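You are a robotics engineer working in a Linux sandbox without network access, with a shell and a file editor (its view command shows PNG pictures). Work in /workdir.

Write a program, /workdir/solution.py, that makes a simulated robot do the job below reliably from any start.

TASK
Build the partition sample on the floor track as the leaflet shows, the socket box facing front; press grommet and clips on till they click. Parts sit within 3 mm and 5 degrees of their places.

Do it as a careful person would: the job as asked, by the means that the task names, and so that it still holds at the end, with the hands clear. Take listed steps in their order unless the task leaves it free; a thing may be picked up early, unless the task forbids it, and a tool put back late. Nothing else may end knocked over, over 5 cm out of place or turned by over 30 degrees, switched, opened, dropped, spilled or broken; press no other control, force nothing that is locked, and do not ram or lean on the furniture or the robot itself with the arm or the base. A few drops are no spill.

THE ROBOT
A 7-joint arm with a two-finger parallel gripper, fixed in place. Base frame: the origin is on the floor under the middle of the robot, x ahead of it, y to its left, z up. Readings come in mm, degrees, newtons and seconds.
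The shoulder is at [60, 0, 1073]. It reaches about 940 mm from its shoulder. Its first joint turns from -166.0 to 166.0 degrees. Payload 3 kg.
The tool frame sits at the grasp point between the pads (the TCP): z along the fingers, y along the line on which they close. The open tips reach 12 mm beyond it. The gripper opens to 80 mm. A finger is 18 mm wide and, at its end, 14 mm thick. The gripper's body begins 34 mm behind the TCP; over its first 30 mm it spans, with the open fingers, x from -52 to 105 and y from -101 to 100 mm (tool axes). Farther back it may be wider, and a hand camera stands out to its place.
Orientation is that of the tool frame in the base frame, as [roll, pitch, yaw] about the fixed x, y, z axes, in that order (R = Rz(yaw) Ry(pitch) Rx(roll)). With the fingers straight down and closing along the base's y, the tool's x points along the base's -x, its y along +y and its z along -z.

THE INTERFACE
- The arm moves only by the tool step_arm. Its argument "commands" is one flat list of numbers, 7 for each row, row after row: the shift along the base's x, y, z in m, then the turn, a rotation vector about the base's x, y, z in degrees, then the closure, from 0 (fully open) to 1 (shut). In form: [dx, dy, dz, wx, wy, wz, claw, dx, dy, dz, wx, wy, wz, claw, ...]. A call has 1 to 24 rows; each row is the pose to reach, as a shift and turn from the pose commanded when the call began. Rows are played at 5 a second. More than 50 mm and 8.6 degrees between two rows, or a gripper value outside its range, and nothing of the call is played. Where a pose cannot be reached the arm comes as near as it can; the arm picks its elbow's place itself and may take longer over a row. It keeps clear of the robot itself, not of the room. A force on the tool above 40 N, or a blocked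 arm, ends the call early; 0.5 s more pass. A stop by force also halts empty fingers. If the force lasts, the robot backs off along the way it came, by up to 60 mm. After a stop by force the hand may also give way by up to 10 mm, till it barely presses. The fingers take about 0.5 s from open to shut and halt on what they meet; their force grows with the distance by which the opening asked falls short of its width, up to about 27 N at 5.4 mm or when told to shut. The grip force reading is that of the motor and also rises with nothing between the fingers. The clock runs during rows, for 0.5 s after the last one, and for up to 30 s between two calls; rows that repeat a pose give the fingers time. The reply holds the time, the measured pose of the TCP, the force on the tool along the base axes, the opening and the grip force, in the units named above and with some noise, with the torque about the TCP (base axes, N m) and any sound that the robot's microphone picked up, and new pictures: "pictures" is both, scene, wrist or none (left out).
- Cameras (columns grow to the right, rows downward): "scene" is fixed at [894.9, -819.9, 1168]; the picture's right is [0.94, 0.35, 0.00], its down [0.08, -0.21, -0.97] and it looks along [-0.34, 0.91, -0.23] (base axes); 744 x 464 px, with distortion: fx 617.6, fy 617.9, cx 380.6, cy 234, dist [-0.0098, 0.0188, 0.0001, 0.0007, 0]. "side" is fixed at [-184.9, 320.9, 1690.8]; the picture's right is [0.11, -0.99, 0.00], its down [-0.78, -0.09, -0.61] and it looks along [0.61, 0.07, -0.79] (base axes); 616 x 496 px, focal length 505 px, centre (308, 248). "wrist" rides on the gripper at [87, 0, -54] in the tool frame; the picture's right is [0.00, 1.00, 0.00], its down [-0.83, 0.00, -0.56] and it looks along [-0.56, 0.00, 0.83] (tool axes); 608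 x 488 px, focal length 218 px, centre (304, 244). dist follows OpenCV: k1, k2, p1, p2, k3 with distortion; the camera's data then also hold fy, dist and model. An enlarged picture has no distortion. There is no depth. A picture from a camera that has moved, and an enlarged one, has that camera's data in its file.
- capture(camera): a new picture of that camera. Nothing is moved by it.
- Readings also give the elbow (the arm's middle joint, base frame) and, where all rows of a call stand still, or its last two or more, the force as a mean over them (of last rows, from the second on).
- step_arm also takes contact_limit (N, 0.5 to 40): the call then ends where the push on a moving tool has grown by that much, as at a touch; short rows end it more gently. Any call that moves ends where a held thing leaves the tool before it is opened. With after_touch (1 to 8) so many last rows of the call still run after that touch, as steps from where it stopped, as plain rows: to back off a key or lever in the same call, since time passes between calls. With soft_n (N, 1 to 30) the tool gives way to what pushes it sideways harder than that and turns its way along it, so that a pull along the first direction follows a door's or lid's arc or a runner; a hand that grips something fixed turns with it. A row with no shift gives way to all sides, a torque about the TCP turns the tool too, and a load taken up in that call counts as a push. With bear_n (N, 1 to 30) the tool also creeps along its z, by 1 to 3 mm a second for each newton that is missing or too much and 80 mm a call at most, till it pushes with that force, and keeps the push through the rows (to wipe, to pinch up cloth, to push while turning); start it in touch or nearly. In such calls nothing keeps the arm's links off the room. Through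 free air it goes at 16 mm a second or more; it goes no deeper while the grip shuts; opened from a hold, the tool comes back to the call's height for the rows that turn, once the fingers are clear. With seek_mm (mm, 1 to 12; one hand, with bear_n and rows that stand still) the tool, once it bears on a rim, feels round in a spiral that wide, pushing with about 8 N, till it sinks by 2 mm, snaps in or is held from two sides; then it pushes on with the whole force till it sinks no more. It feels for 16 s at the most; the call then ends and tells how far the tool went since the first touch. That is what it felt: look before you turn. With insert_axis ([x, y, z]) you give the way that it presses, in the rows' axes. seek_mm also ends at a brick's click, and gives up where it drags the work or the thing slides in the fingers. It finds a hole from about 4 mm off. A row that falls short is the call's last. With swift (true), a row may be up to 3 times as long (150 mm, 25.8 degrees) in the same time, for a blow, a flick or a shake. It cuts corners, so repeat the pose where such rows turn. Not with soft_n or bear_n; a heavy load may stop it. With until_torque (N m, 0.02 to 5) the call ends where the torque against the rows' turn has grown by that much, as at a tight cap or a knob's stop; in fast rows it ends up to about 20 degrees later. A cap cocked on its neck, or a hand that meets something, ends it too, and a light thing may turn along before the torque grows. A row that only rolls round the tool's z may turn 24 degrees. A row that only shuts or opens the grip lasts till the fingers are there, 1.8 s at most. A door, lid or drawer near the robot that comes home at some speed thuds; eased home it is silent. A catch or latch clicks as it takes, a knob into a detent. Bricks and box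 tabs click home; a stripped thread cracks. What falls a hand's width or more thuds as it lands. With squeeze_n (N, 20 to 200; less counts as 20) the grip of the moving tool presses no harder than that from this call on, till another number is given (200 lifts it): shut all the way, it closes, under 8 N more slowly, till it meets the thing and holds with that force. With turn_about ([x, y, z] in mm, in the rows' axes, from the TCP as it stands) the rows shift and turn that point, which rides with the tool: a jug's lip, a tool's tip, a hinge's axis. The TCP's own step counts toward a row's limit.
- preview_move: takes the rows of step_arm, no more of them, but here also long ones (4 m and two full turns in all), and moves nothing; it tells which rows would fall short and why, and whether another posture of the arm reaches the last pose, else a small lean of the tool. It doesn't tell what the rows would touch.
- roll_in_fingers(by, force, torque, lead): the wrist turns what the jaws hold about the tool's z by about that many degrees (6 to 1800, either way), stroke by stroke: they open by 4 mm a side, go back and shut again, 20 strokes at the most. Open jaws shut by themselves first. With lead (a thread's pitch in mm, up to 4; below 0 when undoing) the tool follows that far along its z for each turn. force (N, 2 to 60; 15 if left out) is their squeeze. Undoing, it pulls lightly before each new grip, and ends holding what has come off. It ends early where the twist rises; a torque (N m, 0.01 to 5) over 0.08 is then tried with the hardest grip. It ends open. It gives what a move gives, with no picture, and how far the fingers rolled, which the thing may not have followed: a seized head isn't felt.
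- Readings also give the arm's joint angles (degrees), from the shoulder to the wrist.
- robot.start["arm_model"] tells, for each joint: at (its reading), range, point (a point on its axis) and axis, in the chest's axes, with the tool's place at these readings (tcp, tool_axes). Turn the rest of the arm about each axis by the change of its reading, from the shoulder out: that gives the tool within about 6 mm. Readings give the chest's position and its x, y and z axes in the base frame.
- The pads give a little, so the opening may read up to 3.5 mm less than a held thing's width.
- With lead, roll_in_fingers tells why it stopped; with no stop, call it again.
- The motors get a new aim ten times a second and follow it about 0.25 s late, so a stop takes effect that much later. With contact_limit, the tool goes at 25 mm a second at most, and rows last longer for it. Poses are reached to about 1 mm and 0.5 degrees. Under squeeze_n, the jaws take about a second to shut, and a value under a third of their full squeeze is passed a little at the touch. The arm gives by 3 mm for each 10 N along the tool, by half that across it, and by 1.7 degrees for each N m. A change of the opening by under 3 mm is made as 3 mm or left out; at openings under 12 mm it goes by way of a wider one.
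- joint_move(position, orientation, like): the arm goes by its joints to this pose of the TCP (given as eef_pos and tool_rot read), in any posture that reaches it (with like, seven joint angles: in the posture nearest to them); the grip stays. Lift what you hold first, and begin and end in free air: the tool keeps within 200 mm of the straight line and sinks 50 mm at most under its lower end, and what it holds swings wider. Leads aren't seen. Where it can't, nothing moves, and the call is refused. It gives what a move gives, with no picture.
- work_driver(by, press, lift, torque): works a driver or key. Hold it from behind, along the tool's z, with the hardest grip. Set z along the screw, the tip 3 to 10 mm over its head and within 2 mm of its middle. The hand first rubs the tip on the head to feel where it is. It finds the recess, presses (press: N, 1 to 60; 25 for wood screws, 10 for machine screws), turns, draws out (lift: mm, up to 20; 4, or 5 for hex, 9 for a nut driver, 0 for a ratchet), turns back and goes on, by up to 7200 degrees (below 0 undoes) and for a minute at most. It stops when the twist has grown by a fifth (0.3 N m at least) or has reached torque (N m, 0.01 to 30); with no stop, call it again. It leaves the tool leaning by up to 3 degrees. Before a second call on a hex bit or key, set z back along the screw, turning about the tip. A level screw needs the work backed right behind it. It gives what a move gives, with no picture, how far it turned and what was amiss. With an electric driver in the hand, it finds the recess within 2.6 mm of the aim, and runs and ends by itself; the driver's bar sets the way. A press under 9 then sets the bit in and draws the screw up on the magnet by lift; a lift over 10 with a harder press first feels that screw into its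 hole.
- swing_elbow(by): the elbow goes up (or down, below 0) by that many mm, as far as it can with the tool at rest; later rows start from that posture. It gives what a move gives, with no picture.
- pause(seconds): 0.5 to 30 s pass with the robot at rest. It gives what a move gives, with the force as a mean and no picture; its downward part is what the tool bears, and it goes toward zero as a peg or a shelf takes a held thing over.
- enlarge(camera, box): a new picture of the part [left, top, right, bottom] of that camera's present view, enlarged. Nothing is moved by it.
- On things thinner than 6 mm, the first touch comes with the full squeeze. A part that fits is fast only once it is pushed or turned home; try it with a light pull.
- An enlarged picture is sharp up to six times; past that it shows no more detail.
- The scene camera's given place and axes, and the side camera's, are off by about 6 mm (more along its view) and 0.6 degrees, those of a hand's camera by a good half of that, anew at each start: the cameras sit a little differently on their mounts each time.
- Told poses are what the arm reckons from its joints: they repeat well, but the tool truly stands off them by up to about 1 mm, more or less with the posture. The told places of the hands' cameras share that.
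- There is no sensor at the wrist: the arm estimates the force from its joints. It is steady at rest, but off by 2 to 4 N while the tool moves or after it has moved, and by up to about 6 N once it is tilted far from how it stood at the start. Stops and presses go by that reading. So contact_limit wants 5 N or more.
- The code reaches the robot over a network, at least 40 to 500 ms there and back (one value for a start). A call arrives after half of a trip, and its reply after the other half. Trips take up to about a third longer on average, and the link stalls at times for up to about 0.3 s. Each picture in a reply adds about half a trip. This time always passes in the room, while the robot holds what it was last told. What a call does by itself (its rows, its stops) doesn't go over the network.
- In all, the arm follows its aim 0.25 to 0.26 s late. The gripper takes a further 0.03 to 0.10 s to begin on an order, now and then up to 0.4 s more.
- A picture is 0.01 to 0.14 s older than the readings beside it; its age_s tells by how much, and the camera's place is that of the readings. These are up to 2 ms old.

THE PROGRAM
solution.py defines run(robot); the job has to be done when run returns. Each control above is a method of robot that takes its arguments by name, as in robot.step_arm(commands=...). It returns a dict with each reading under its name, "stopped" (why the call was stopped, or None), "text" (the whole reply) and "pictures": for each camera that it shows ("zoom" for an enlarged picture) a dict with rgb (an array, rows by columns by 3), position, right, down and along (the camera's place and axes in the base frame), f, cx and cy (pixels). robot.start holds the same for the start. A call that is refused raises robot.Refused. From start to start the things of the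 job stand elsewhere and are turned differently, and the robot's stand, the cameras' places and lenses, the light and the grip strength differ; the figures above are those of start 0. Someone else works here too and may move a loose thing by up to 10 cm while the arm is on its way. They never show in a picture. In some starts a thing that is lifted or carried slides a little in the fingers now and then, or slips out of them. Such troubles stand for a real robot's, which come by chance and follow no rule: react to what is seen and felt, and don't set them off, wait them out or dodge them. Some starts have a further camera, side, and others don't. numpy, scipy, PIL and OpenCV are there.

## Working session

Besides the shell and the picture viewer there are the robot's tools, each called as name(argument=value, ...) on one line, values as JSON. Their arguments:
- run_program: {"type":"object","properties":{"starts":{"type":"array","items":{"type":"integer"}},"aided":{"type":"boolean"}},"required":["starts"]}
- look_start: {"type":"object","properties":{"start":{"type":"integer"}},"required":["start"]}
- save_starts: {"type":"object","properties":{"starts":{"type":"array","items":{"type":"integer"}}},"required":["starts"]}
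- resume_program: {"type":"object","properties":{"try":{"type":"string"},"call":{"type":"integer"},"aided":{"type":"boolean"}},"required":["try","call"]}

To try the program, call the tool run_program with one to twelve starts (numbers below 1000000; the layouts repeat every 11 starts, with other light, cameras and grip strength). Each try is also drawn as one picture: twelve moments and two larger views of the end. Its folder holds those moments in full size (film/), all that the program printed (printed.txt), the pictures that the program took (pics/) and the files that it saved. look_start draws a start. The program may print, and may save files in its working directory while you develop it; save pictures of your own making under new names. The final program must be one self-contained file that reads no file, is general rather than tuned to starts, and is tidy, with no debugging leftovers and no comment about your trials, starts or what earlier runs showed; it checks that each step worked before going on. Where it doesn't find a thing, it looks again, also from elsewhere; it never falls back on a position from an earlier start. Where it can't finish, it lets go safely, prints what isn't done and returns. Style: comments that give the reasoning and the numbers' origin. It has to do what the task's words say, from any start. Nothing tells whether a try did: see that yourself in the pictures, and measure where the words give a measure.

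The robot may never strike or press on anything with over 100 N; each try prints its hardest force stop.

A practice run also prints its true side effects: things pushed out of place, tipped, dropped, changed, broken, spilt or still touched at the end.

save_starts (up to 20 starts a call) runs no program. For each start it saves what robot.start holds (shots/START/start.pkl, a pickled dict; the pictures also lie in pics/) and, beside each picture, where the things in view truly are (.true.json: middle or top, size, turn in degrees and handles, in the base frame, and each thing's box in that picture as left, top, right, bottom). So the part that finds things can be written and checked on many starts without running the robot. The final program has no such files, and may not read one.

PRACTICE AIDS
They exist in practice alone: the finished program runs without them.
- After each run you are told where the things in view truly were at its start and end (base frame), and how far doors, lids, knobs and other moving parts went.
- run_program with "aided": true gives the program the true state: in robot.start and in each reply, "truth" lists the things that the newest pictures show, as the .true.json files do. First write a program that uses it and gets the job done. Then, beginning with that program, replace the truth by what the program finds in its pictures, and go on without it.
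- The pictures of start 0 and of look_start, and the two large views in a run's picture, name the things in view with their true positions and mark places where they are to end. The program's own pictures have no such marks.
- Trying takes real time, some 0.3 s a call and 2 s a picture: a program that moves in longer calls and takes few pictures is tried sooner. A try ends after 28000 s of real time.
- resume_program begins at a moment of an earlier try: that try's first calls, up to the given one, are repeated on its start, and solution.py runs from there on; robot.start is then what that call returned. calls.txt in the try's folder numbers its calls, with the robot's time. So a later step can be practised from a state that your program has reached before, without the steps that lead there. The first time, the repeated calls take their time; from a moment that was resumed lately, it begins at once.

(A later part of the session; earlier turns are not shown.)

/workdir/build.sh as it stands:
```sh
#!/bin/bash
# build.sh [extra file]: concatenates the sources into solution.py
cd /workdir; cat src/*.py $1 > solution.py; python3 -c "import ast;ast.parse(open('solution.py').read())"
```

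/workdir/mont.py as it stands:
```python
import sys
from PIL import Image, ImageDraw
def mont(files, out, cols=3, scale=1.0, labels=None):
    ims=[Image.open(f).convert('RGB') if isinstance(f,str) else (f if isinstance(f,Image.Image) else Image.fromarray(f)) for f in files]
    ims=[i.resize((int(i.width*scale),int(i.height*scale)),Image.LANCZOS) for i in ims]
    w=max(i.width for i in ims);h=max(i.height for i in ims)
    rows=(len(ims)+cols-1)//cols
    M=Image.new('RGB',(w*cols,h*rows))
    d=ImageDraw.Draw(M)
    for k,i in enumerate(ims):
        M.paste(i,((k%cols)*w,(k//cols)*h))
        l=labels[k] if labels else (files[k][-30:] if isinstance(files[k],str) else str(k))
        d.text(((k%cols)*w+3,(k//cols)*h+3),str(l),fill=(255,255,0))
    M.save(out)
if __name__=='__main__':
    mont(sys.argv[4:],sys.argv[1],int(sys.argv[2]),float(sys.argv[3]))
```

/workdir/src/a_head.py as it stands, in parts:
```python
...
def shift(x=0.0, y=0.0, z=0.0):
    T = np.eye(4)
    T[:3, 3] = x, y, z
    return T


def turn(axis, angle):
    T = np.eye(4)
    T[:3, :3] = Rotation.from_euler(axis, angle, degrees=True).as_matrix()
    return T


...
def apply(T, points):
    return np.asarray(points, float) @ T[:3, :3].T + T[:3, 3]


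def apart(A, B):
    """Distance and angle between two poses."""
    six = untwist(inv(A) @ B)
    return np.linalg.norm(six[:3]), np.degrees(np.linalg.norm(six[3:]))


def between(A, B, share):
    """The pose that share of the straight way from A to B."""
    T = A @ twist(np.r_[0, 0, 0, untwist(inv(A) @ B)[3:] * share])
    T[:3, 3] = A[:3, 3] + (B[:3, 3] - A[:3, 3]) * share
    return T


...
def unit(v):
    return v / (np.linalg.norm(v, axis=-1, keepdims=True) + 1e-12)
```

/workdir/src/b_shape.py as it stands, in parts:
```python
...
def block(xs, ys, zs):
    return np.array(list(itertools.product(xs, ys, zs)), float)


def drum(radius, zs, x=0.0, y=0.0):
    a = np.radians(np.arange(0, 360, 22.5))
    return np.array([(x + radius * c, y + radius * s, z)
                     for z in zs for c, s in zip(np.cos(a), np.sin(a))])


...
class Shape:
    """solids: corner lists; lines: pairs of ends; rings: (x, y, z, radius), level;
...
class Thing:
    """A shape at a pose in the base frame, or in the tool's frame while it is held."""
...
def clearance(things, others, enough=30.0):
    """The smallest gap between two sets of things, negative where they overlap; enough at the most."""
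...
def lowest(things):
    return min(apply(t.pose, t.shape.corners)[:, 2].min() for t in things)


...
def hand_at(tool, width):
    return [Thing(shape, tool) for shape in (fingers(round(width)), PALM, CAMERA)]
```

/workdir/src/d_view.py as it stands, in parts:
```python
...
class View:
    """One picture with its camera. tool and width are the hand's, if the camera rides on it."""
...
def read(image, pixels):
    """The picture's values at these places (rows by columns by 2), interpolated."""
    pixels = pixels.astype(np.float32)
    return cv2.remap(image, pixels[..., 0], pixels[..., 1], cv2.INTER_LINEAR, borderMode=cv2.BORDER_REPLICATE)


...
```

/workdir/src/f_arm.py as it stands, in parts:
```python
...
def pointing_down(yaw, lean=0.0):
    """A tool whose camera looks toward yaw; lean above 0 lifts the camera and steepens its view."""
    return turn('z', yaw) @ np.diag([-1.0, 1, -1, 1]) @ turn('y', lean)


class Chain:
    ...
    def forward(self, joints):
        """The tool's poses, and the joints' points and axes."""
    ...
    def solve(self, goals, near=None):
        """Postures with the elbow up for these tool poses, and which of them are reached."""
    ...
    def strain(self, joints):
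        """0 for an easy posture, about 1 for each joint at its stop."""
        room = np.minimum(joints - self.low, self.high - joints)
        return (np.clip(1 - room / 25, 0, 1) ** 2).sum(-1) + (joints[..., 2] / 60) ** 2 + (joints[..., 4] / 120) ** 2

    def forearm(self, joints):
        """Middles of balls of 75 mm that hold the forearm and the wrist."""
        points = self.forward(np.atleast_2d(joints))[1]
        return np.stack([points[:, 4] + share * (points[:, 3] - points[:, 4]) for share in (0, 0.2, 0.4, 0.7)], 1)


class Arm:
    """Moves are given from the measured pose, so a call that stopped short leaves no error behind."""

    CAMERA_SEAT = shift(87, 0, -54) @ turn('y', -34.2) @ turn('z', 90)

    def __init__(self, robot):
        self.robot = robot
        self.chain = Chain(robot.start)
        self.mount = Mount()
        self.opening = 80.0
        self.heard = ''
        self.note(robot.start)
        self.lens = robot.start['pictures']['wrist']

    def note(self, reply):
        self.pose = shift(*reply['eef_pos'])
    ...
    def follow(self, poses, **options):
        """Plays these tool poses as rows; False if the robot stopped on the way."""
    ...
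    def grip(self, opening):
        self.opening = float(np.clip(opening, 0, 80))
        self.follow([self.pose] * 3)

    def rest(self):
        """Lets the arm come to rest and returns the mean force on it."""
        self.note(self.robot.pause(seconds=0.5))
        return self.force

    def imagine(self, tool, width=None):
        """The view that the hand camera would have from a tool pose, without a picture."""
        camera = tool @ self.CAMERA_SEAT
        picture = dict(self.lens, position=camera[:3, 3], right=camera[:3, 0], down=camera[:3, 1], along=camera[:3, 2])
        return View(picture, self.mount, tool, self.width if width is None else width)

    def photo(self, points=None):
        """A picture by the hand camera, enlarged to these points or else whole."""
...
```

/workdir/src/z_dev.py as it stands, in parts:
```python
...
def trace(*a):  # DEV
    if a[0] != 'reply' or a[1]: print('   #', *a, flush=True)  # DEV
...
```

```bash
cd /workdir; python3 - <<'EOF'
p='src/f_arm.py'; s=open(p).read()
s=s.replace("""    CAMERA_SEAT = shift(87, 0, -54) @ turn('y', -34.2) @ turn('z', 90)

""","")
s=s.replace("""        self.lens = robot.start['pictures']['wrist']
""","""        self.lens = robot.start['pictures']['wrist']
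        self.seat = inv(self.pose) @ View(self.lens).told
""")
s=s.replace("tool @ self.CAMERA_SEAT","tool @ self.seat")
open(p,'w').write(s)
EOF
cat > src/g_moves.py <<'EOF'
# ---------------------------------------------------------------------------
# Moving about the bench without touching anything.
# ---------------------------------------------------------------------------

BENCH = 740.0            # the bench top's height; the fit of the floor track refines it
# The robot's own column, and the mast on the back corner of its stand.
STAND = Thing(Shape([drum(105, (740, 1170), 60, 0), drum(30, (740, 1800), -165, 170)]), np.eye(4))


class Trouble(Exception):
    """A step that didn't work out; the job looks again and goes on from what it sees."""


class Mover:
    """Knows what stands on the bench and takes the hand, and what it holds, round it."""

    def __init__(self, robot):
        self.arm = Arm(robot)
        self.chain = self.arm.chain
        self.bench = BENCH
        self.fixtures = []       # the floor track, the leaflet, the stands
        self.parts = []
        self.held = None

    def things(self, but=()):
        return [t for t in self.fixtures + self.parts if t is not self.held and t not in but]

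    def moving(self, tool, width=None):
        """The hand and its load with the tool at this pose."""
        things = hand_at(tool, self.arm.width if width is None else width)
        return things + ([Thing(self.held.shape, tool @ self.held.pose)] if self.held else [])

    def arm_room(self, joints, things):
        """The gap between the forearm and these things or the bench."""
        balls = self.chain.forearm(joints).reshape(-1, 3)
        gaps = [t.shape.gap(apply(inv(t.pose), balls)).min() for t in things]
        return min(gaps + [balls[:, 2].min() - self.bench]) - 75

    def room(self, poses, joints, enough=25.0):
        """The smallest gap along a way. Loose things may have been moved since they were
        seen, so all that moves should also stay over the tallest of them, a stud."""
        things = self.things()
        least = min(enough, self.arm_room(joints, things))
        for pose in poses:
            moving = self.moving(pose)
            least = min(clearance(moving, things + [STAND], least), max(lowest(moving) - self.bench - 122, 8))
        return least

    def sweep(self, start, end, joints, end_joints):
        """Tool poses along which the joints turn evenly; that way the wrist unwinds as it must."""
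        fine = np.linspace(joints, end_joints, 200)
        poses = self.chain.forward(fine)[0]
        # Rows of 32 mm or 7 degrees at most, shorter at both ends so that the load isn't jerked.
        steps = [max(way / 32, angle / 7) for way, angle in map(apart, poses[:-1], poses[1:])]
        done = np.r_[0, np.cumsum(steps)]
        n = int(done[-1]) + 3
        pace = np.minimum(1, np.minimum(np.arange(1, n + 1), np.arange(n, 0, -1)) / 3)
        shares = np.interp(np.cumsum(pace) / pace.sum() * done[-1], done, np.linspace(0, 1, 200))
        shares[-1] = 1
        joints = joints + np.outer(shares, end_joints - joints)
        # The model is a millimetre off; blend that out so that both ends are exact.
        first, last = inv(poses[0]) @ start, inv(poses[-1]) @ end
        return [pose @ between(first, last, share) for pose, share in zip(self.chain.forward(joints)[0], shares)], joints

    def raised(self, pose, height):
        """A reachable pose at this height over the given one, drawn toward the robot if need be."""
        inward = unit((self.chain.shoulder - pose[:3, 3]) * (1, 1, 0))
        poses = [shift(*inward * way) @ shift(z=max(0, height - pose[2, 3])) @ pose for way in (0, 30, 70, 120, 200, -60)]
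        joints, reached = self.chain.solve(poses)
        return [(poses[i], joints[i]) for i in np.flatnonzero(reached)[:1]]

    def travel(self, goal):
        """Takes the tool to a pose in free air by the lowest way that is clear."""
        arm = self.arm
        joints, reached = self.chain.solve([goal])
        if not reached[0]:
            raise Trouble('a pose is out of reach')
        best = None
        for height in (0, 230, 310, 390, 470):
            stops = [(arm.pose, arm.joints)]
            for pose in (arm.pose, goal) if height else ():
                stops += self.raised(pose, self.bench + height)
            stops.append((goal, joints[0]))
            legs = [self.sweep(a[0], b[0], a[1], b[1]) for a, b in zip(stops, stops[1:])
                    if b[0] is goal or max(apart(a[0], b[0])) > 1]
            poses = [pose for leg in legs for pose in leg[0]]
            postures = np.vstack([leg[1] for leg in legs])
            # Near its ends a way can't be any clearer than they are.
            middle = [i for i, p in enumerate(poses) if min(max(apart(p, arm.pose)), max(apart(p, goal))) > 20] or [-1]
            room = self.room([poses[i] for i in middle], postures[middle])
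            if best is None or room > best[0] + 3:
                best = room, poses
            if room >= 20:
                break
        if best[0] < 2:
            raise Trouble('no clear way')
        if not arm.follow(best[1]) or apart(arm.pose, goal)[0] > 5:
            raise Trouble('the arm stopped on its way: %s' % (arm.stopped or 'out of reach'))
        self.drift = np.abs(arm.joints - joints[0]).max()
        trace('travel', len(best[1]), 'room %.0f' % best[0], arm.joints, 'drift %.0f' % self.drift)  # DEV

    def viewpoints(self, eye, target):
        """Tool poses that put the camera at eye with the target in its free view, the easiest first."""
        arm = self.arm
        poses = []
        for yaw, lean in itertools.product(range(0, 360, 15), (-25, -12, 0, 12, 24, 36)):
            pose = pointing_down(yaw, lean)
            pose = shift(*eye - (pose @ arm.seat)[:3, 3]) @ pose
            x, y, z = apply(inv(pose @ arm.seat), target)
            # The fingers begin 16 degrees below the picture's middle.
            if z > 0 and abs(x) < 0.35 * z and -0.55 * z < y < -0.05 * z:
                poses.append(pose)
        if not poses:
            return []
        joints, reached = self.chain.solve(poses)
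        cost = 2 * self.chain.strain(joints) + np.abs(joints - arm.joints).max(1) / 100
        return [(poses[i], joints[i]) for i in np.argsort(cost) if reached[i]]

    def stand_at(self, eye, target):
        """Brings the camera to eye, or as far that way as the arm reaches; False if it can't."""
        eye, target = np.array(eye, float), np.array(target, float)
        outward = (eye - self.chain.shoulder) * (1, 1, 0)
        easy = unit(outward) * 520 - outward
        for share in (0, 0.25, 0.5, 0.8):
            for pose, joints in self.viewpoints(eye + share * easy, target)[:8]:
                if self.room([pose], joints) >= 20:
                    self.travel(pose)
                    self.arm.rest()
                    return True
        return False


EOF
cat > x_survey.py <<'EOF'
def run(robot):
    m=Mover(robot); arm=m.arm
    tr={}
    def addtruth(r):
        for t in r.get('truth') or []: tr[(t['name'],tuple(t['centre']))]=t
    addtruth(robot.start)
    g=[t for t in tr.values() if t['name'].startswith('green')][0]
    B=shift(*g['centre'][:2],740)@turn('z',g['yaw'])@shift(325,-8,0)
    m.fixtures.append(Thing(Shape([block((-140,290),(200,400),(0,270))]),B))
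    sc=View(robot.start['pictures']['scene']).camera
    aim=sc[:3,3]+sc[:3,2]*(850-sc[2,3])/sc[2,2]; aim[2]=740
    arm.grip(0)
    out=(aim-m.chain.shoulder)*(1,1,0)
    m.stand_at(np.r_[(m.chain.shoulder+unit(out)*470)[:2],1250],aim); arm.photo()
    box=apply(B,BASE.corners)
    for e in ((0,-200,270),(-200,0,280),(200,0,280),(0,60,330)):
        print(m.stand_at(apply(B,e),B[:3,3])); arm.photo(box)
    for k,u in enumerate((-450,-270,-90,90,270,450)):
        v=70*(-1)**k
        print(m.stand_at(apply(B,(u,v,430)),apply(B,(u,0,0))))
        arm.photo(apply(B,block((u-220,u+220),(-240,240),[0,100])))
    pickle.dump((B,list(tr.values())),open('truth.pkl','wb'))
EOF
./build.sh x_survey.py
```

```text
(no output)
```

run_program(starts=[1], aided=true)

```text
start 1: the program ran to its end; ended at 61 s after 34 calls; force stops 0; side effects: none; picture: runs/008_start1/film.png
truly, at the start (base frame, mm): steel stud middle [178.0, 718.0, 805.0], turned 51.0 degrees; steel stud middle [-43.0, 335.0, 805.0], turned 140.0 degrees; steel stud middle [-165.0, 360.0, 805.0], turned 151.0 degrees; wool slab middle [496.0, 398.0, 793.0], turned 157.0 degrees; blue socket box middle [636.0, 641.0, 782.0], turned 130.0 degrees; head track middle [174.0, 387.0, 757.0], turned -7.0 degrees; white conduit middle [550.0, 495.0, 793.0], turned -90.0 degrees; green plasterboard middle [-75.0, 538.0, 815.0], turned 0.0 degrees; pink plasterboard middle [-75.0, 602.0, 815.0], turned 0.0 degrees; black grommet middle [484.0, 503.0, 748.0], turned -71.0 degrees; orange clip middle [431.0, 682.0, 751.0], turned -115.0 degrees; orange clip middle [366.0, 379.0, 751.0], turned 138.0 degrees
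truly, at the end (base frame, mm): steel stud middle [178.0, 718.0, 805.0], turned 51.0 degrees; steel stud middle [-43.0, 335.0, 805.0], turned 140.0 degrees; steel stud middle [-165.0, 360.0, 805.0], turned 151.0 degrees; wool slab middle [496.0, 398.0, 793.0], turned 157.0 degrees; blue socket box middle [636.0, 641.0, 782.0], turned 130.0 degrees; head track middle [174.0, 387.0, 757.0], turned -7.0 degrees; white conduit middle [550.0, 495.0, 793.0], turned -90.0 degrees; green plasterboard middle [-75.0, 538.0, 815.0], turned 0.0 degrees; pink plasterboard middle [-75.0, 602.0, 815.0], turned 0.0 degrees; black grommet middle [484.0, 503.0, 748.0], turned -71.0 degrees; orange clip middle [431.0, 682.0, 751.0], turned -115.0 degrees; orange clip middle [366.0, 379.0, 751.0], turned 138.0 degrees
   # reply {'mean force': [0.03, -0.05, 0.03]}
   # travel 10 room 25 [ 53.7 -10.1  10.2 113.1  12.5  82.2  61.6] drift 11
   # reply {'mean force': [0.6, 0.55, 1.19]}
   # travel 12 room 25 [ 53.6  -8.5   6.6 147.7   1.6  29.   -1.3] drift 7
   # reply {'mean force': [1.24, 0.53, 0.59]}
True
   # travel 10 room 25 [ 64.8   9.2  20.3 122.6 -19.1  43.3  67.9] drift 20
   # reply {'mean force': [0.86, 0.36, -0.06]}
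True
   # travel 20 room 25 [ 32.8  25.8  30.3 100.6  -0.9  56.3 -89.2] drift 30
   # reply {'mean force': [1.05, 1.53, 1.11]}
True
   # travel 12 room 25 [  39.1    6.3   40.3  125.6  -19.2   43.2 -117.8] drift 40
   # reply {'mean force': [1.45, 0.42, 0.4]}
True
   # travel 15 room 25 [  52.5    3.8   63.6  109.7   -3.8   68.4 -167.4] drift 64
   # reply {'mean force': [2.39, -0.09, -0.26]}
True
   # travel 12 room 25 [ 105.8  -24.8    5.7  141.2   -9.8   58.9 -109.1] drift 6
   # reply {'mean force': [1.16, 0.22, -0.96]}
True
   # travel 10 room 25 [  94.2   -5.2   -7.   122.7  -10.5   54.1 -132.5] drift 7
   # reply {'mean force': [0.91, 0.19, 0.13]}
True
   # travel 9 room 25 [  84.9  -15.9  -16.2  133.   -17.4   56.2 -117.3] drift 17
   # reply {'mean force': [0.09, -0.46, -1.46]}
True
   # travel 10 room 25 [  76.5   17.7  -22.6  101.5   -5.7   40.8 -149.9] drift 23
   # reply {'mean force': [0.58, -1.58, -0.54]}
True
   # travel 9 room 25 [  62.    35.2  -28.9   70.2    7.5   70.9 -128.3] drift 29
   # reply {'mean force': [1.1, 0.77, 0.35]}
True
```

```bash
cd /workdir; d=$(ls -d runs/* | tail -1); cat $d/printed.txt | cut -c1-200;  python3 mont.py v/a.png 4 .75 $d/pics/*zoom.png
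```

```text
   # reply {'mean force': [0.03, -0.05, 0.03]}
   # travel 10 room 25 [ 53.7 -10.1  10.2 113.1  12.5  82.2  61.6] drift 11
   # reply {'mean force': [0.6, 0.55, 1.19]}
   # travel 12 room 25 [ 53.6  -8.5   6.6 147.7   1.6  29.   -1.3] drift 7
   # reply {'mean force': [1.24, 0.53, 0.59]}
True
   # travel 10 room 25 [ 64.8   9.2  20.3 122.6 -19.1  43.3  67.9] drift 20
   # reply {'mean force': [0.86, 0.36, -0.06]}
True
   # travel 20 room 25 [ 32.8  25.8  30.3 100.6  -0.9  56.3 -89.2] drift 30
   # reply {'mean force': [1.05, 1.53, 1.11]}
True
   # travel 12 room 25 [  39.1    6.3   40.3  125.6  -19.2   43.2 -117.8] drift 40
   # reply {'mean force': [1.45, 0.42, 0.4]}
True
   # travel 15 room 25 [  52.5    3.8   63.6  109.7   -3.8   68.4 -167.4] drift 64
   # reply {'mean force': [2.39, -0.09, -0.26]}
True
   # travel 12 room 25 [ 105.8  -24.8    5.7  141.2   -9.8   58.9 -109.1] drift 6
   # reply {'mean force': [1.16, 0.22, -0.96]}
True
   # travel 10 room 25 [  94.2   -5.2   -7.   122.7  -10.5   54.1 -132.5] drift 7
   # reply {'mean force': [0.91, 0.19, 0.13]}
True
   # travel 9 room 25 [  84.9  -15.9  -16.2  133.   -17.4   56.2 -117.3] drift 17
   # reply {'mean force': [0.09, -0.46, -1.46]}
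True
   # travel 10 room 25 [  76.5   17.7  -22.6  101.5   -5.7   40.8 -149.9] drift 23
   # reply {'mean force': [0.58, -1.58, -0.54]}
True
   # travel 9 room 25 [  62.    35.2  -28.9   70.2    7.5   70.9 -128.3] drift 29
   # reply {'mean force': [1.1, 0.77, 0.35]}
True
```

View /workdir/v/a.png

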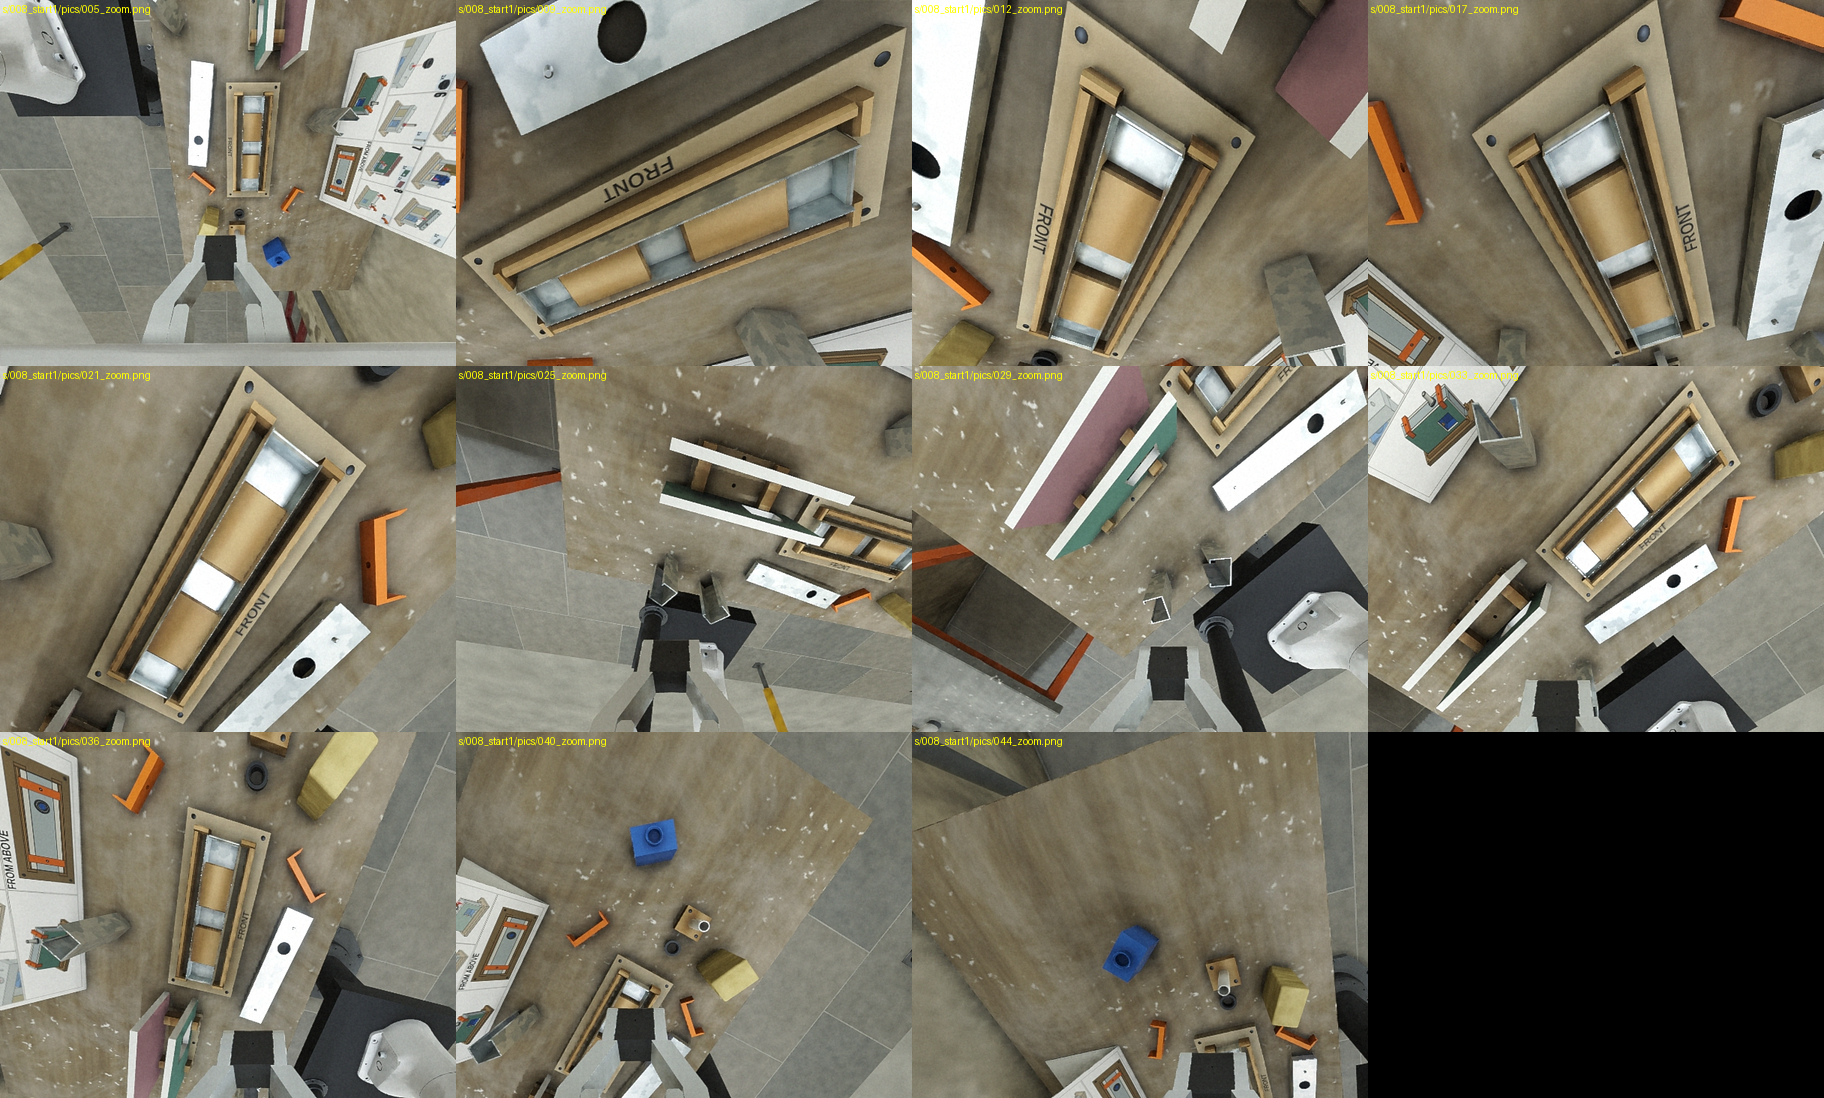

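```bash
cd /workdir; ls; wc -l src/*.py *.py; cat build.sh; cat src/a_head.py src/b_shape.py src/c_parts.py
```

```text
base0.py
build.sh
cal0.pkl
cal1.pkl
dev.py
hand_view.py
m5.py
meas0.py
meas1.py
meas2.py
meas3.py
meas4.py
mont.py
pics
runs
shots
solution.py
src
start0
t_ik.py
v
x_survey.py
   70 src/a_head.py
  166 src/b_shape.py
   97 src/c_parts.py
  185 src/d_view.py
  167 src/f_arm.py
  132 src/g_moves.py
   10 src/z_dev.py
   51 base0.py
   73 dev.py
   22 hand_view.py
   20 m5.py
   18 meas0.py
   12 meas1.py
   12 meas2.py
   20 meas3.py
   20 meas4.py
   16 mont.py
  849 solution.py
    9 t_ik.py
   22 x_survey.py
 1971 total
#!/bin/bash
# build.sh [extra file]: concatenates the sources into solution.py
cd /workdir; cat src/*.py $1 > solution.py; python3 -c "import ast;ast.parse(open('solution.py').read())"
"""Builds the partition sample as its leaflet shows."""
import functools
import itertools

import cv2
import numpy as np
from scipy import ndimage
from scipy.spatial import ConvexHull
from scipy.spatial.transform import Rotation

# ---------------------------------------------------------------------------
# Poses: 4 x 4 matrices, millimetres and degrees.
# ---------------------------------------------------------------------------


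def shift(x=0.0, y=0.0, z=0.0):
    T = np.eye(4)
    T[:3, 3] = x, y, z
    return T


def turn(axis, angle):
    T = np.eye(4)
    T[:3, :3] = Rotation.from_euler(axis, angle, degrees=True).as_matrix()
    return T


def twist(six):
    """The pose of a shift and a rotation vector (radians)."""
    T = shift(*six[:3])
    T[:3, :3] = Rotation.from_rotvec(six[3:6]).as_matrix()
    return T


def untwist(T):
    return np.r_[T[:3, 3], Rotation.from_matrix(T[:3, :3]).as_rotvec()]


def inv(T):
    out = np.eye(4)
    out[:3, :3] = T[:3, :3].T
    out[:3, 3] = -T[:3, :3].T @ T[:3, 3]
    return out


def apply(T, points):
    return np.asarray(points, float) @ T[:3, :3].T + T[:3, 3]


def apart(A, B):
    """Distance and angle between two poses."""
    six = untwist(inv(A) @ B)
    return np.linalg.norm(six[:3]), np.degrees(np.linalg.norm(six[3:]))


def between(A, B, share):
    """The pose that share of the straight way from A to B."""
    T = A @ twist(np.r_[0, 0, 0, untwist(inv(A) @ B)[3:] * share])
    T[:3, 3] = A[:3, 3] + (B[:3, 3] - A[:3, 3]) * share
    return T


def heading(vector):
    return np.degrees(np.arctan2(vector[1], vector[0]))


def unit(v):
    return v / (np.linalg.norm(v, axis=-1, keepdims=True) + 1e-12)


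# ---------------------------------------------------------------------------
# Shapes: convex solids (for hiding and for collisions) and the edges that a
# camera can see on them.
# ---------------------------------------------------------------------------


def block(xs, ys, zs):
    return np.array(list(itertools.product(xs, ys, zs)), float)


def drum(radius, zs, x=0.0, y=0.0):
    a = np.radians(np.arange(0, 360, 22.5))
    return np.array([(x + radius * c, y + radius * s, z)
                     for z in zs for c, s in zip(np.cos(a), np.sin(a))])


def both(value):
    return -value, value


def path(points, closed=False):
    """The straight edges that join these points in turn."""
    points = list(points)
    return list(zip(points, points[1:] + points[:1] if closed else points[1:]))


def frame(xs, ys, z):
    """The four edges of a level rectangle."""
    return path([(xs[0], ys[0], z), (xs[1], ys[0], z), (xs[1], ys[1], z), (xs[0], ys[1], z)], True)


def posts(corners, zs):
    return [((x, y, zs[0]), (x, y, zs[1])) for x, y in corners]


def cage(xs, ys, zs):
    """The twelve edges of a block."""
    return frame(xs, ys, zs[0]) + frame(xs, ys, zs[1]) + posts(itertools.product(xs, ys), zs)


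class Shape:
    """solids: corner lists; lines: pairs of ends; rings: (x, y, z, radius), level;
    tubes: (x, y, radius, low, high), upright, of which only the outline shows."""

    def __init__(self, solids, lines=(), rings=(), tubes=(), spacing=3.0, trim=1.5):
        self.solids, self.tubes, self.spacing = solids, tubes, spacing
        self.faces = [np.unique(ConvexHull(s).equations.round(6), axis=0) for s in solids]
        self.corners = np.vstack(solids)
        self.low, self.high = self.corners.min(0), self.corners.max(0)
        self.middle = (self.low + self.high) / 2
        self.radius = np.linalg.norm(self.corners - self.middle, axis=1).max()
        marks = [np.zeros((0, 7))]
        for a, b in np.array(lines, float):
            length = np.linalg.norm(b - a)
            n = max(1, int((length - 2 * trim) / spacing))
            at = trim + (np.arange(n) + 0.5) / n * (length - 2 * trim)
            marks.append(np.c_[a + np.outer(at, unit(b - a)), np.tile(unit(b - a), (n, 1)), np.full(n, len(marks))])
        for x, y, z, r in rings:
            a = np.linspace(0, 2 * np.pi, max(12, int(4 * np.pi * r / spacing)), endpoint=False)
            marks.append(np.c_[x + r * np.cos(a), y + r * np.sin(a), z + 0 * a,
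                               -np.sin(a), np.cos(a), 0 * a, np.full(len(a), len(marks))])
        self.marks = np.vstack(marks)

    def skeleton(self):
        """Points along the solids' edges: two convex bodies can only meet at one of these."""
        points = []
        for solid in self.solids:
            hull = ConvexHull(solid)
            for face, corners in enumerate(hull.simplices):
                for k, other in enumerate(hull.neighbors[face]):
                    if other > face and hull.equations[face, :3] @ hull.equations[other, :3] < 0.999:
                        a, b = solid[np.delete(corners, k)]
                        length = np.linalg.norm(b - a)
                        points.append(np.linspace(a, b, 2 + int(length / max(4, length / 24))))
        return np.unique(np.vstack(points).round(2), axis=0)

    def edges(self, eye):
        """Points on the edges and their directions, for an eye at this place in the shape's frame."""
        marks = [self.marks]
        for x, y, r, low, high in self.tubes:
            far = np.hypot(eye[0] - x, eye[1] - y)
            z = np.arange(low + 1, high - 0.9, self.spacing / 2)
            for a in both(np.arccos(r / far)) if far > 1.5 * r else ():
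                a += np.arctan2(eye[1] - y, eye[0] - x)
                marks.append(np.c_[np.tile([x + r * np.cos(a), y + r * np.sin(a)], (len(z), 1)), z,
                                   np.tile([0, 0, 1, 0], (len(z), 1))])
        marks = np.vstack(marks)
        return marks[:, :3], marks[:, 3:6], marks[:, 6]

    def cut(self, eye, points, grow):
        """Where each ray from the eye (0) through a point (1) first meets the shape; inf if never."""
        rays = points - eye
        first = np.full(len(points), np.inf)
        for faces in self.faces:
            start = faces[:, :3] @ eye + faces[:, 3] - grow
            slope = rays @ faces[:, :3].T
            at = -start / np.where(np.abs(slope) < 1e-9, 1e-9, slope)
            enter = np.where(slope < -1e-9, at, 0).max(1)
            leave = np.where(slope >= -1e-9, at, np.inf).min(1)
            first = np.where(enter < leave, np.minimum(first, enter), first)
        return first

    def gap(self, points):
        """How far each point lies outside the shape (a little low near corners)."""
        return np.min([(points @ f[:, :3].T + f[:, 3]).max(1) for f in self.faces], axis=0)


class Thing:
    """A shape at a pose in the base frame, or in the tool's frame while it is held."""

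    def __init__(self, shape, pose, held=False):
        self.shape, self.pose, self.held = shape, pose, held

    def pose_in(self, view):
        return view.tool @ self.pose if self.held else self.pose

    @property
    def middle(self):
        return apply(self.pose, self.shape.middle)


def clearance(things, others, enough=30.0):
    """The smallest gap between two sets of things, negative where they overlap; enough at the most."""
    least = enough
    for a, b in itertools.product(things, others):
        if np.linalg.norm(a.middle - b.middle) > a.shape.radius + b.shape.radius + least:
            continue
        for one, two in ((a, b), (b, a)):
            points = apply(inv(two.pose) @ one.pose, one.shape.skeleton)
            points = points[((points > two.shape.low - max(least, 0)) & (points < two.shape.high + max(least, 0))).all(1)]
            if len(points):
                least = min(least, two.shape.gap(points).min())
    return least


def lowest(things):
    return min(apply(t.pose, t.shape.corners)[:, 2].min() for t in things)


# The hand in the tool's frame: the data sheet's figures, rounded outward.
PALM = Shape([
    np.vstack([block(both(21), both(102), [-34]), block(both(32), both(102), [-108])]),
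    block((-53, -25), both(18), (-84, -42)),
    block((-46, 46), (-90, 46), (-260, -108)),
    block((-20, 45), (40, 105), (-125, -75))])
CAMERA = Shape([block((74, 113), both(22), (-88, -48)),
                np.vstack([block([28], both(8), (-103, -87)), block([80], both(8), (-84, -68))])])


@functools.lru_cache(maxsize=None)
def fingers(width):
    solids = []
    for side in both(1):
        def ys(inner, outer):
            return side * (width / 2 + inner), side * (width / 2 + outer)
        solids += [block(both(9), ys(0, 14), (-6, 12)),
                   np.vstack([block(both(9), ys(5, 14), [-6]), block(both(10.5), ys(11, 25), [-23])]),
                   block(both(10.5), ys(10, 25), (-34, -23))]
    return Shape(solids)


def hand_at(tool, width):
    return [Thing(shape, tool) for shape in (fingers(round(width)), PALM, CAMERA)]


# ---------------------------------------------------------------------------
# The kit. Sizes were measured on enlarged pictures of the parts. Each shape has
# its origin in the middle of its foot and stands as it does in the finished
# sample: x along the track to the right, y to the back, z up.
# ---------------------------------------------------------------------------


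def make_base():
    solids = [block(both(165), both(70), (0, 16)), block(both(131), both(25), (16, 18))]
    lines = frame(both(165), both(70), 16)
    for s in both(1):
        solids += [
            block(both(131), (s * 24.8, s * 26.4), (16, 44)),                      # the track's flange
            np.vstack([block(both(132), (s * 40.2, s * 50.2), (16, 32)),           # the board's rail
                       block(both(132), (s * 42.8, s * 47.8), [36])]),
            np.vstack([block((s * 18.1, s * 92.9), both(24.8), (18, 33)),          # the block of a bay
                       block((s * 20, s * 91), both(24.8), [36])]),
            block((s * 129.1, s * 132), both(24.8), (18, 37))]                     # the track's end
        solids += [block((s * 132, s * 141), (t * 26.5, t * 50.2), (16, 38)) for t in both(1)]
        lines += [((-130, s * y, z), (130, s * y, z)) for y, z in ((42.8, 36), (47.8, 36))]
        lines += [((s * x, -23, z), (s * x, 23, z)) for x, z in ((18.1, 33), (20, 36), (91, 36), (92.9, 33))]
    screws = [(x, y, 16.8, 3.9) for x in both(154) for y in both(59)]
    return Shape(solids, lines, screws, spacing=4)


def make_stud():
    """A channel that opens toward +x."""
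    x, y, lip, t, top = 17.5, 24, 18, 1.2, 130
    solids = [block((-x, t - x), both(y), (0, top))]
    for s in both(1):
        solids += [block(both(x), (s * y, s * (y - t)), (0, top)), block((x - t, x), (s * y, s * lip), (0, top))]
    outer = [(x, lip), (x, y), (-x, y), (-x, -y), (x, -y), (x, -lip)]
    inner = [(x - t, lip), (x - t, y - t), (t - x, y - t), (t - x, t - y), (x - t, t - y), (x - t, -lip)]
    lines = posts(outer, (0, top))
    for outline, z in ((outer, 0), (outer, top), (inner, top)):
        lines += path((a, b, z) for a, b in outline)
    return Shape(solids, lines, spacing=2.5, trim=1)


def make_box():
    """Open toward -y, with the conduit's collar on top."""
    body = both(37), both(23.5), (0, 74)
    return Shape([block(*body), drum(14, (74, 85))], cage(*body), [(0, 0, 85, 14), (0, 0, 85, 12.7)])


def make_wool():
    body = both(36.5), both(23), (0, 107)
    return Shape([block(*body)], cage(*body), trim=6)


def make_head():
    """A channel that opens downward, with the grommet's hole and two pins for the clips."""
    x, y, top = 131, 26.4, 26
    solids = [block(both(x), both(y), (top - 2, top))] + [drum(2.5, (top, 34), at) for at in both(100)]
    solids += [block(both(x), (s * y, s * (y - 1.6)), (0, top)) for s in both(1)]
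    lines = frame(both(x), both(y), top) + posts(itertools.product(both(x), both(y)), (0, top))
    lines += [((-x, s, 0), (x, s, 0)) for s in both(y)]
    return Shape(solids, lines, [(55.5, 0, top, 13.5)])


def make_grommet():
    return Shape([drum(17.5, (7, 16)), drum(13, (0, 7))], (), [(0, 0, 16, 17.5), (0, 0, 16, 13), (0, 0, 7, 17.5)],
                 [(0, 0, 17.5, 7, 16)], spacing=2)


def make_conduit():
    return Shape([drum(10, (0, 90))], (), [(0, 0, 90, 10), (0, 0, 90, 8.2), (0, 0, 0, 10)], [(0, 0, 10, 0, 90)])


def make_board(window):
    body = both(131), both(6.25), (0, 134)
    lines = cage(*body)
    for y in body[1] if window else ():
        lines += path([(25.5, y, 43), (85.5, y, 43), (85.5, y, 103), (25.5, y, 103)], True)
    return Shape([block(*body)], lines, spacing=4)


def make_clip():
    """A bridge across the partition; its legs taper at their ends."""
    x, y, inner, back, top = 11, 44.4, 40.2, 21, 31
    solids = [block(both(x), both(y), (back, top))]
    outline = [(-y, 0), (-y, top), (y, top), (y, 0), (y - 1, 0), (inner, 8), (inner, back),
               (-inner, back), (-inner, 8), (1 - y, 0)]
    lines = [((-x, a, b), (x, a, b)) for a, b in outline[:4]]
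    for s in both(1):
        solids.append(np.vstack([block(both(x), (s * y, s * inner), (8, back)), block(both(x), (s * y, s * (y - 1)), [0])]))
        lines += [edge for edge in path(((s * x, a, b) for a, b in outline), True)
                  if np.linalg.norm(np.subtract(*edge)) > 3]
    return Shape(solids, lines, [(0, 0, top, 3)], spacing=2, trim=1)


BASE = make_base()
SHAPES = {'stud': make_stud(), 'box': make_box(), 'wool': make_wool(), 'head': make_head(),
          'grommet': make_grommet(), 'conduit': make_conduit(), 'green': make_board(True),
          'pink': make_board(False), 'clip': make_clip()}
```

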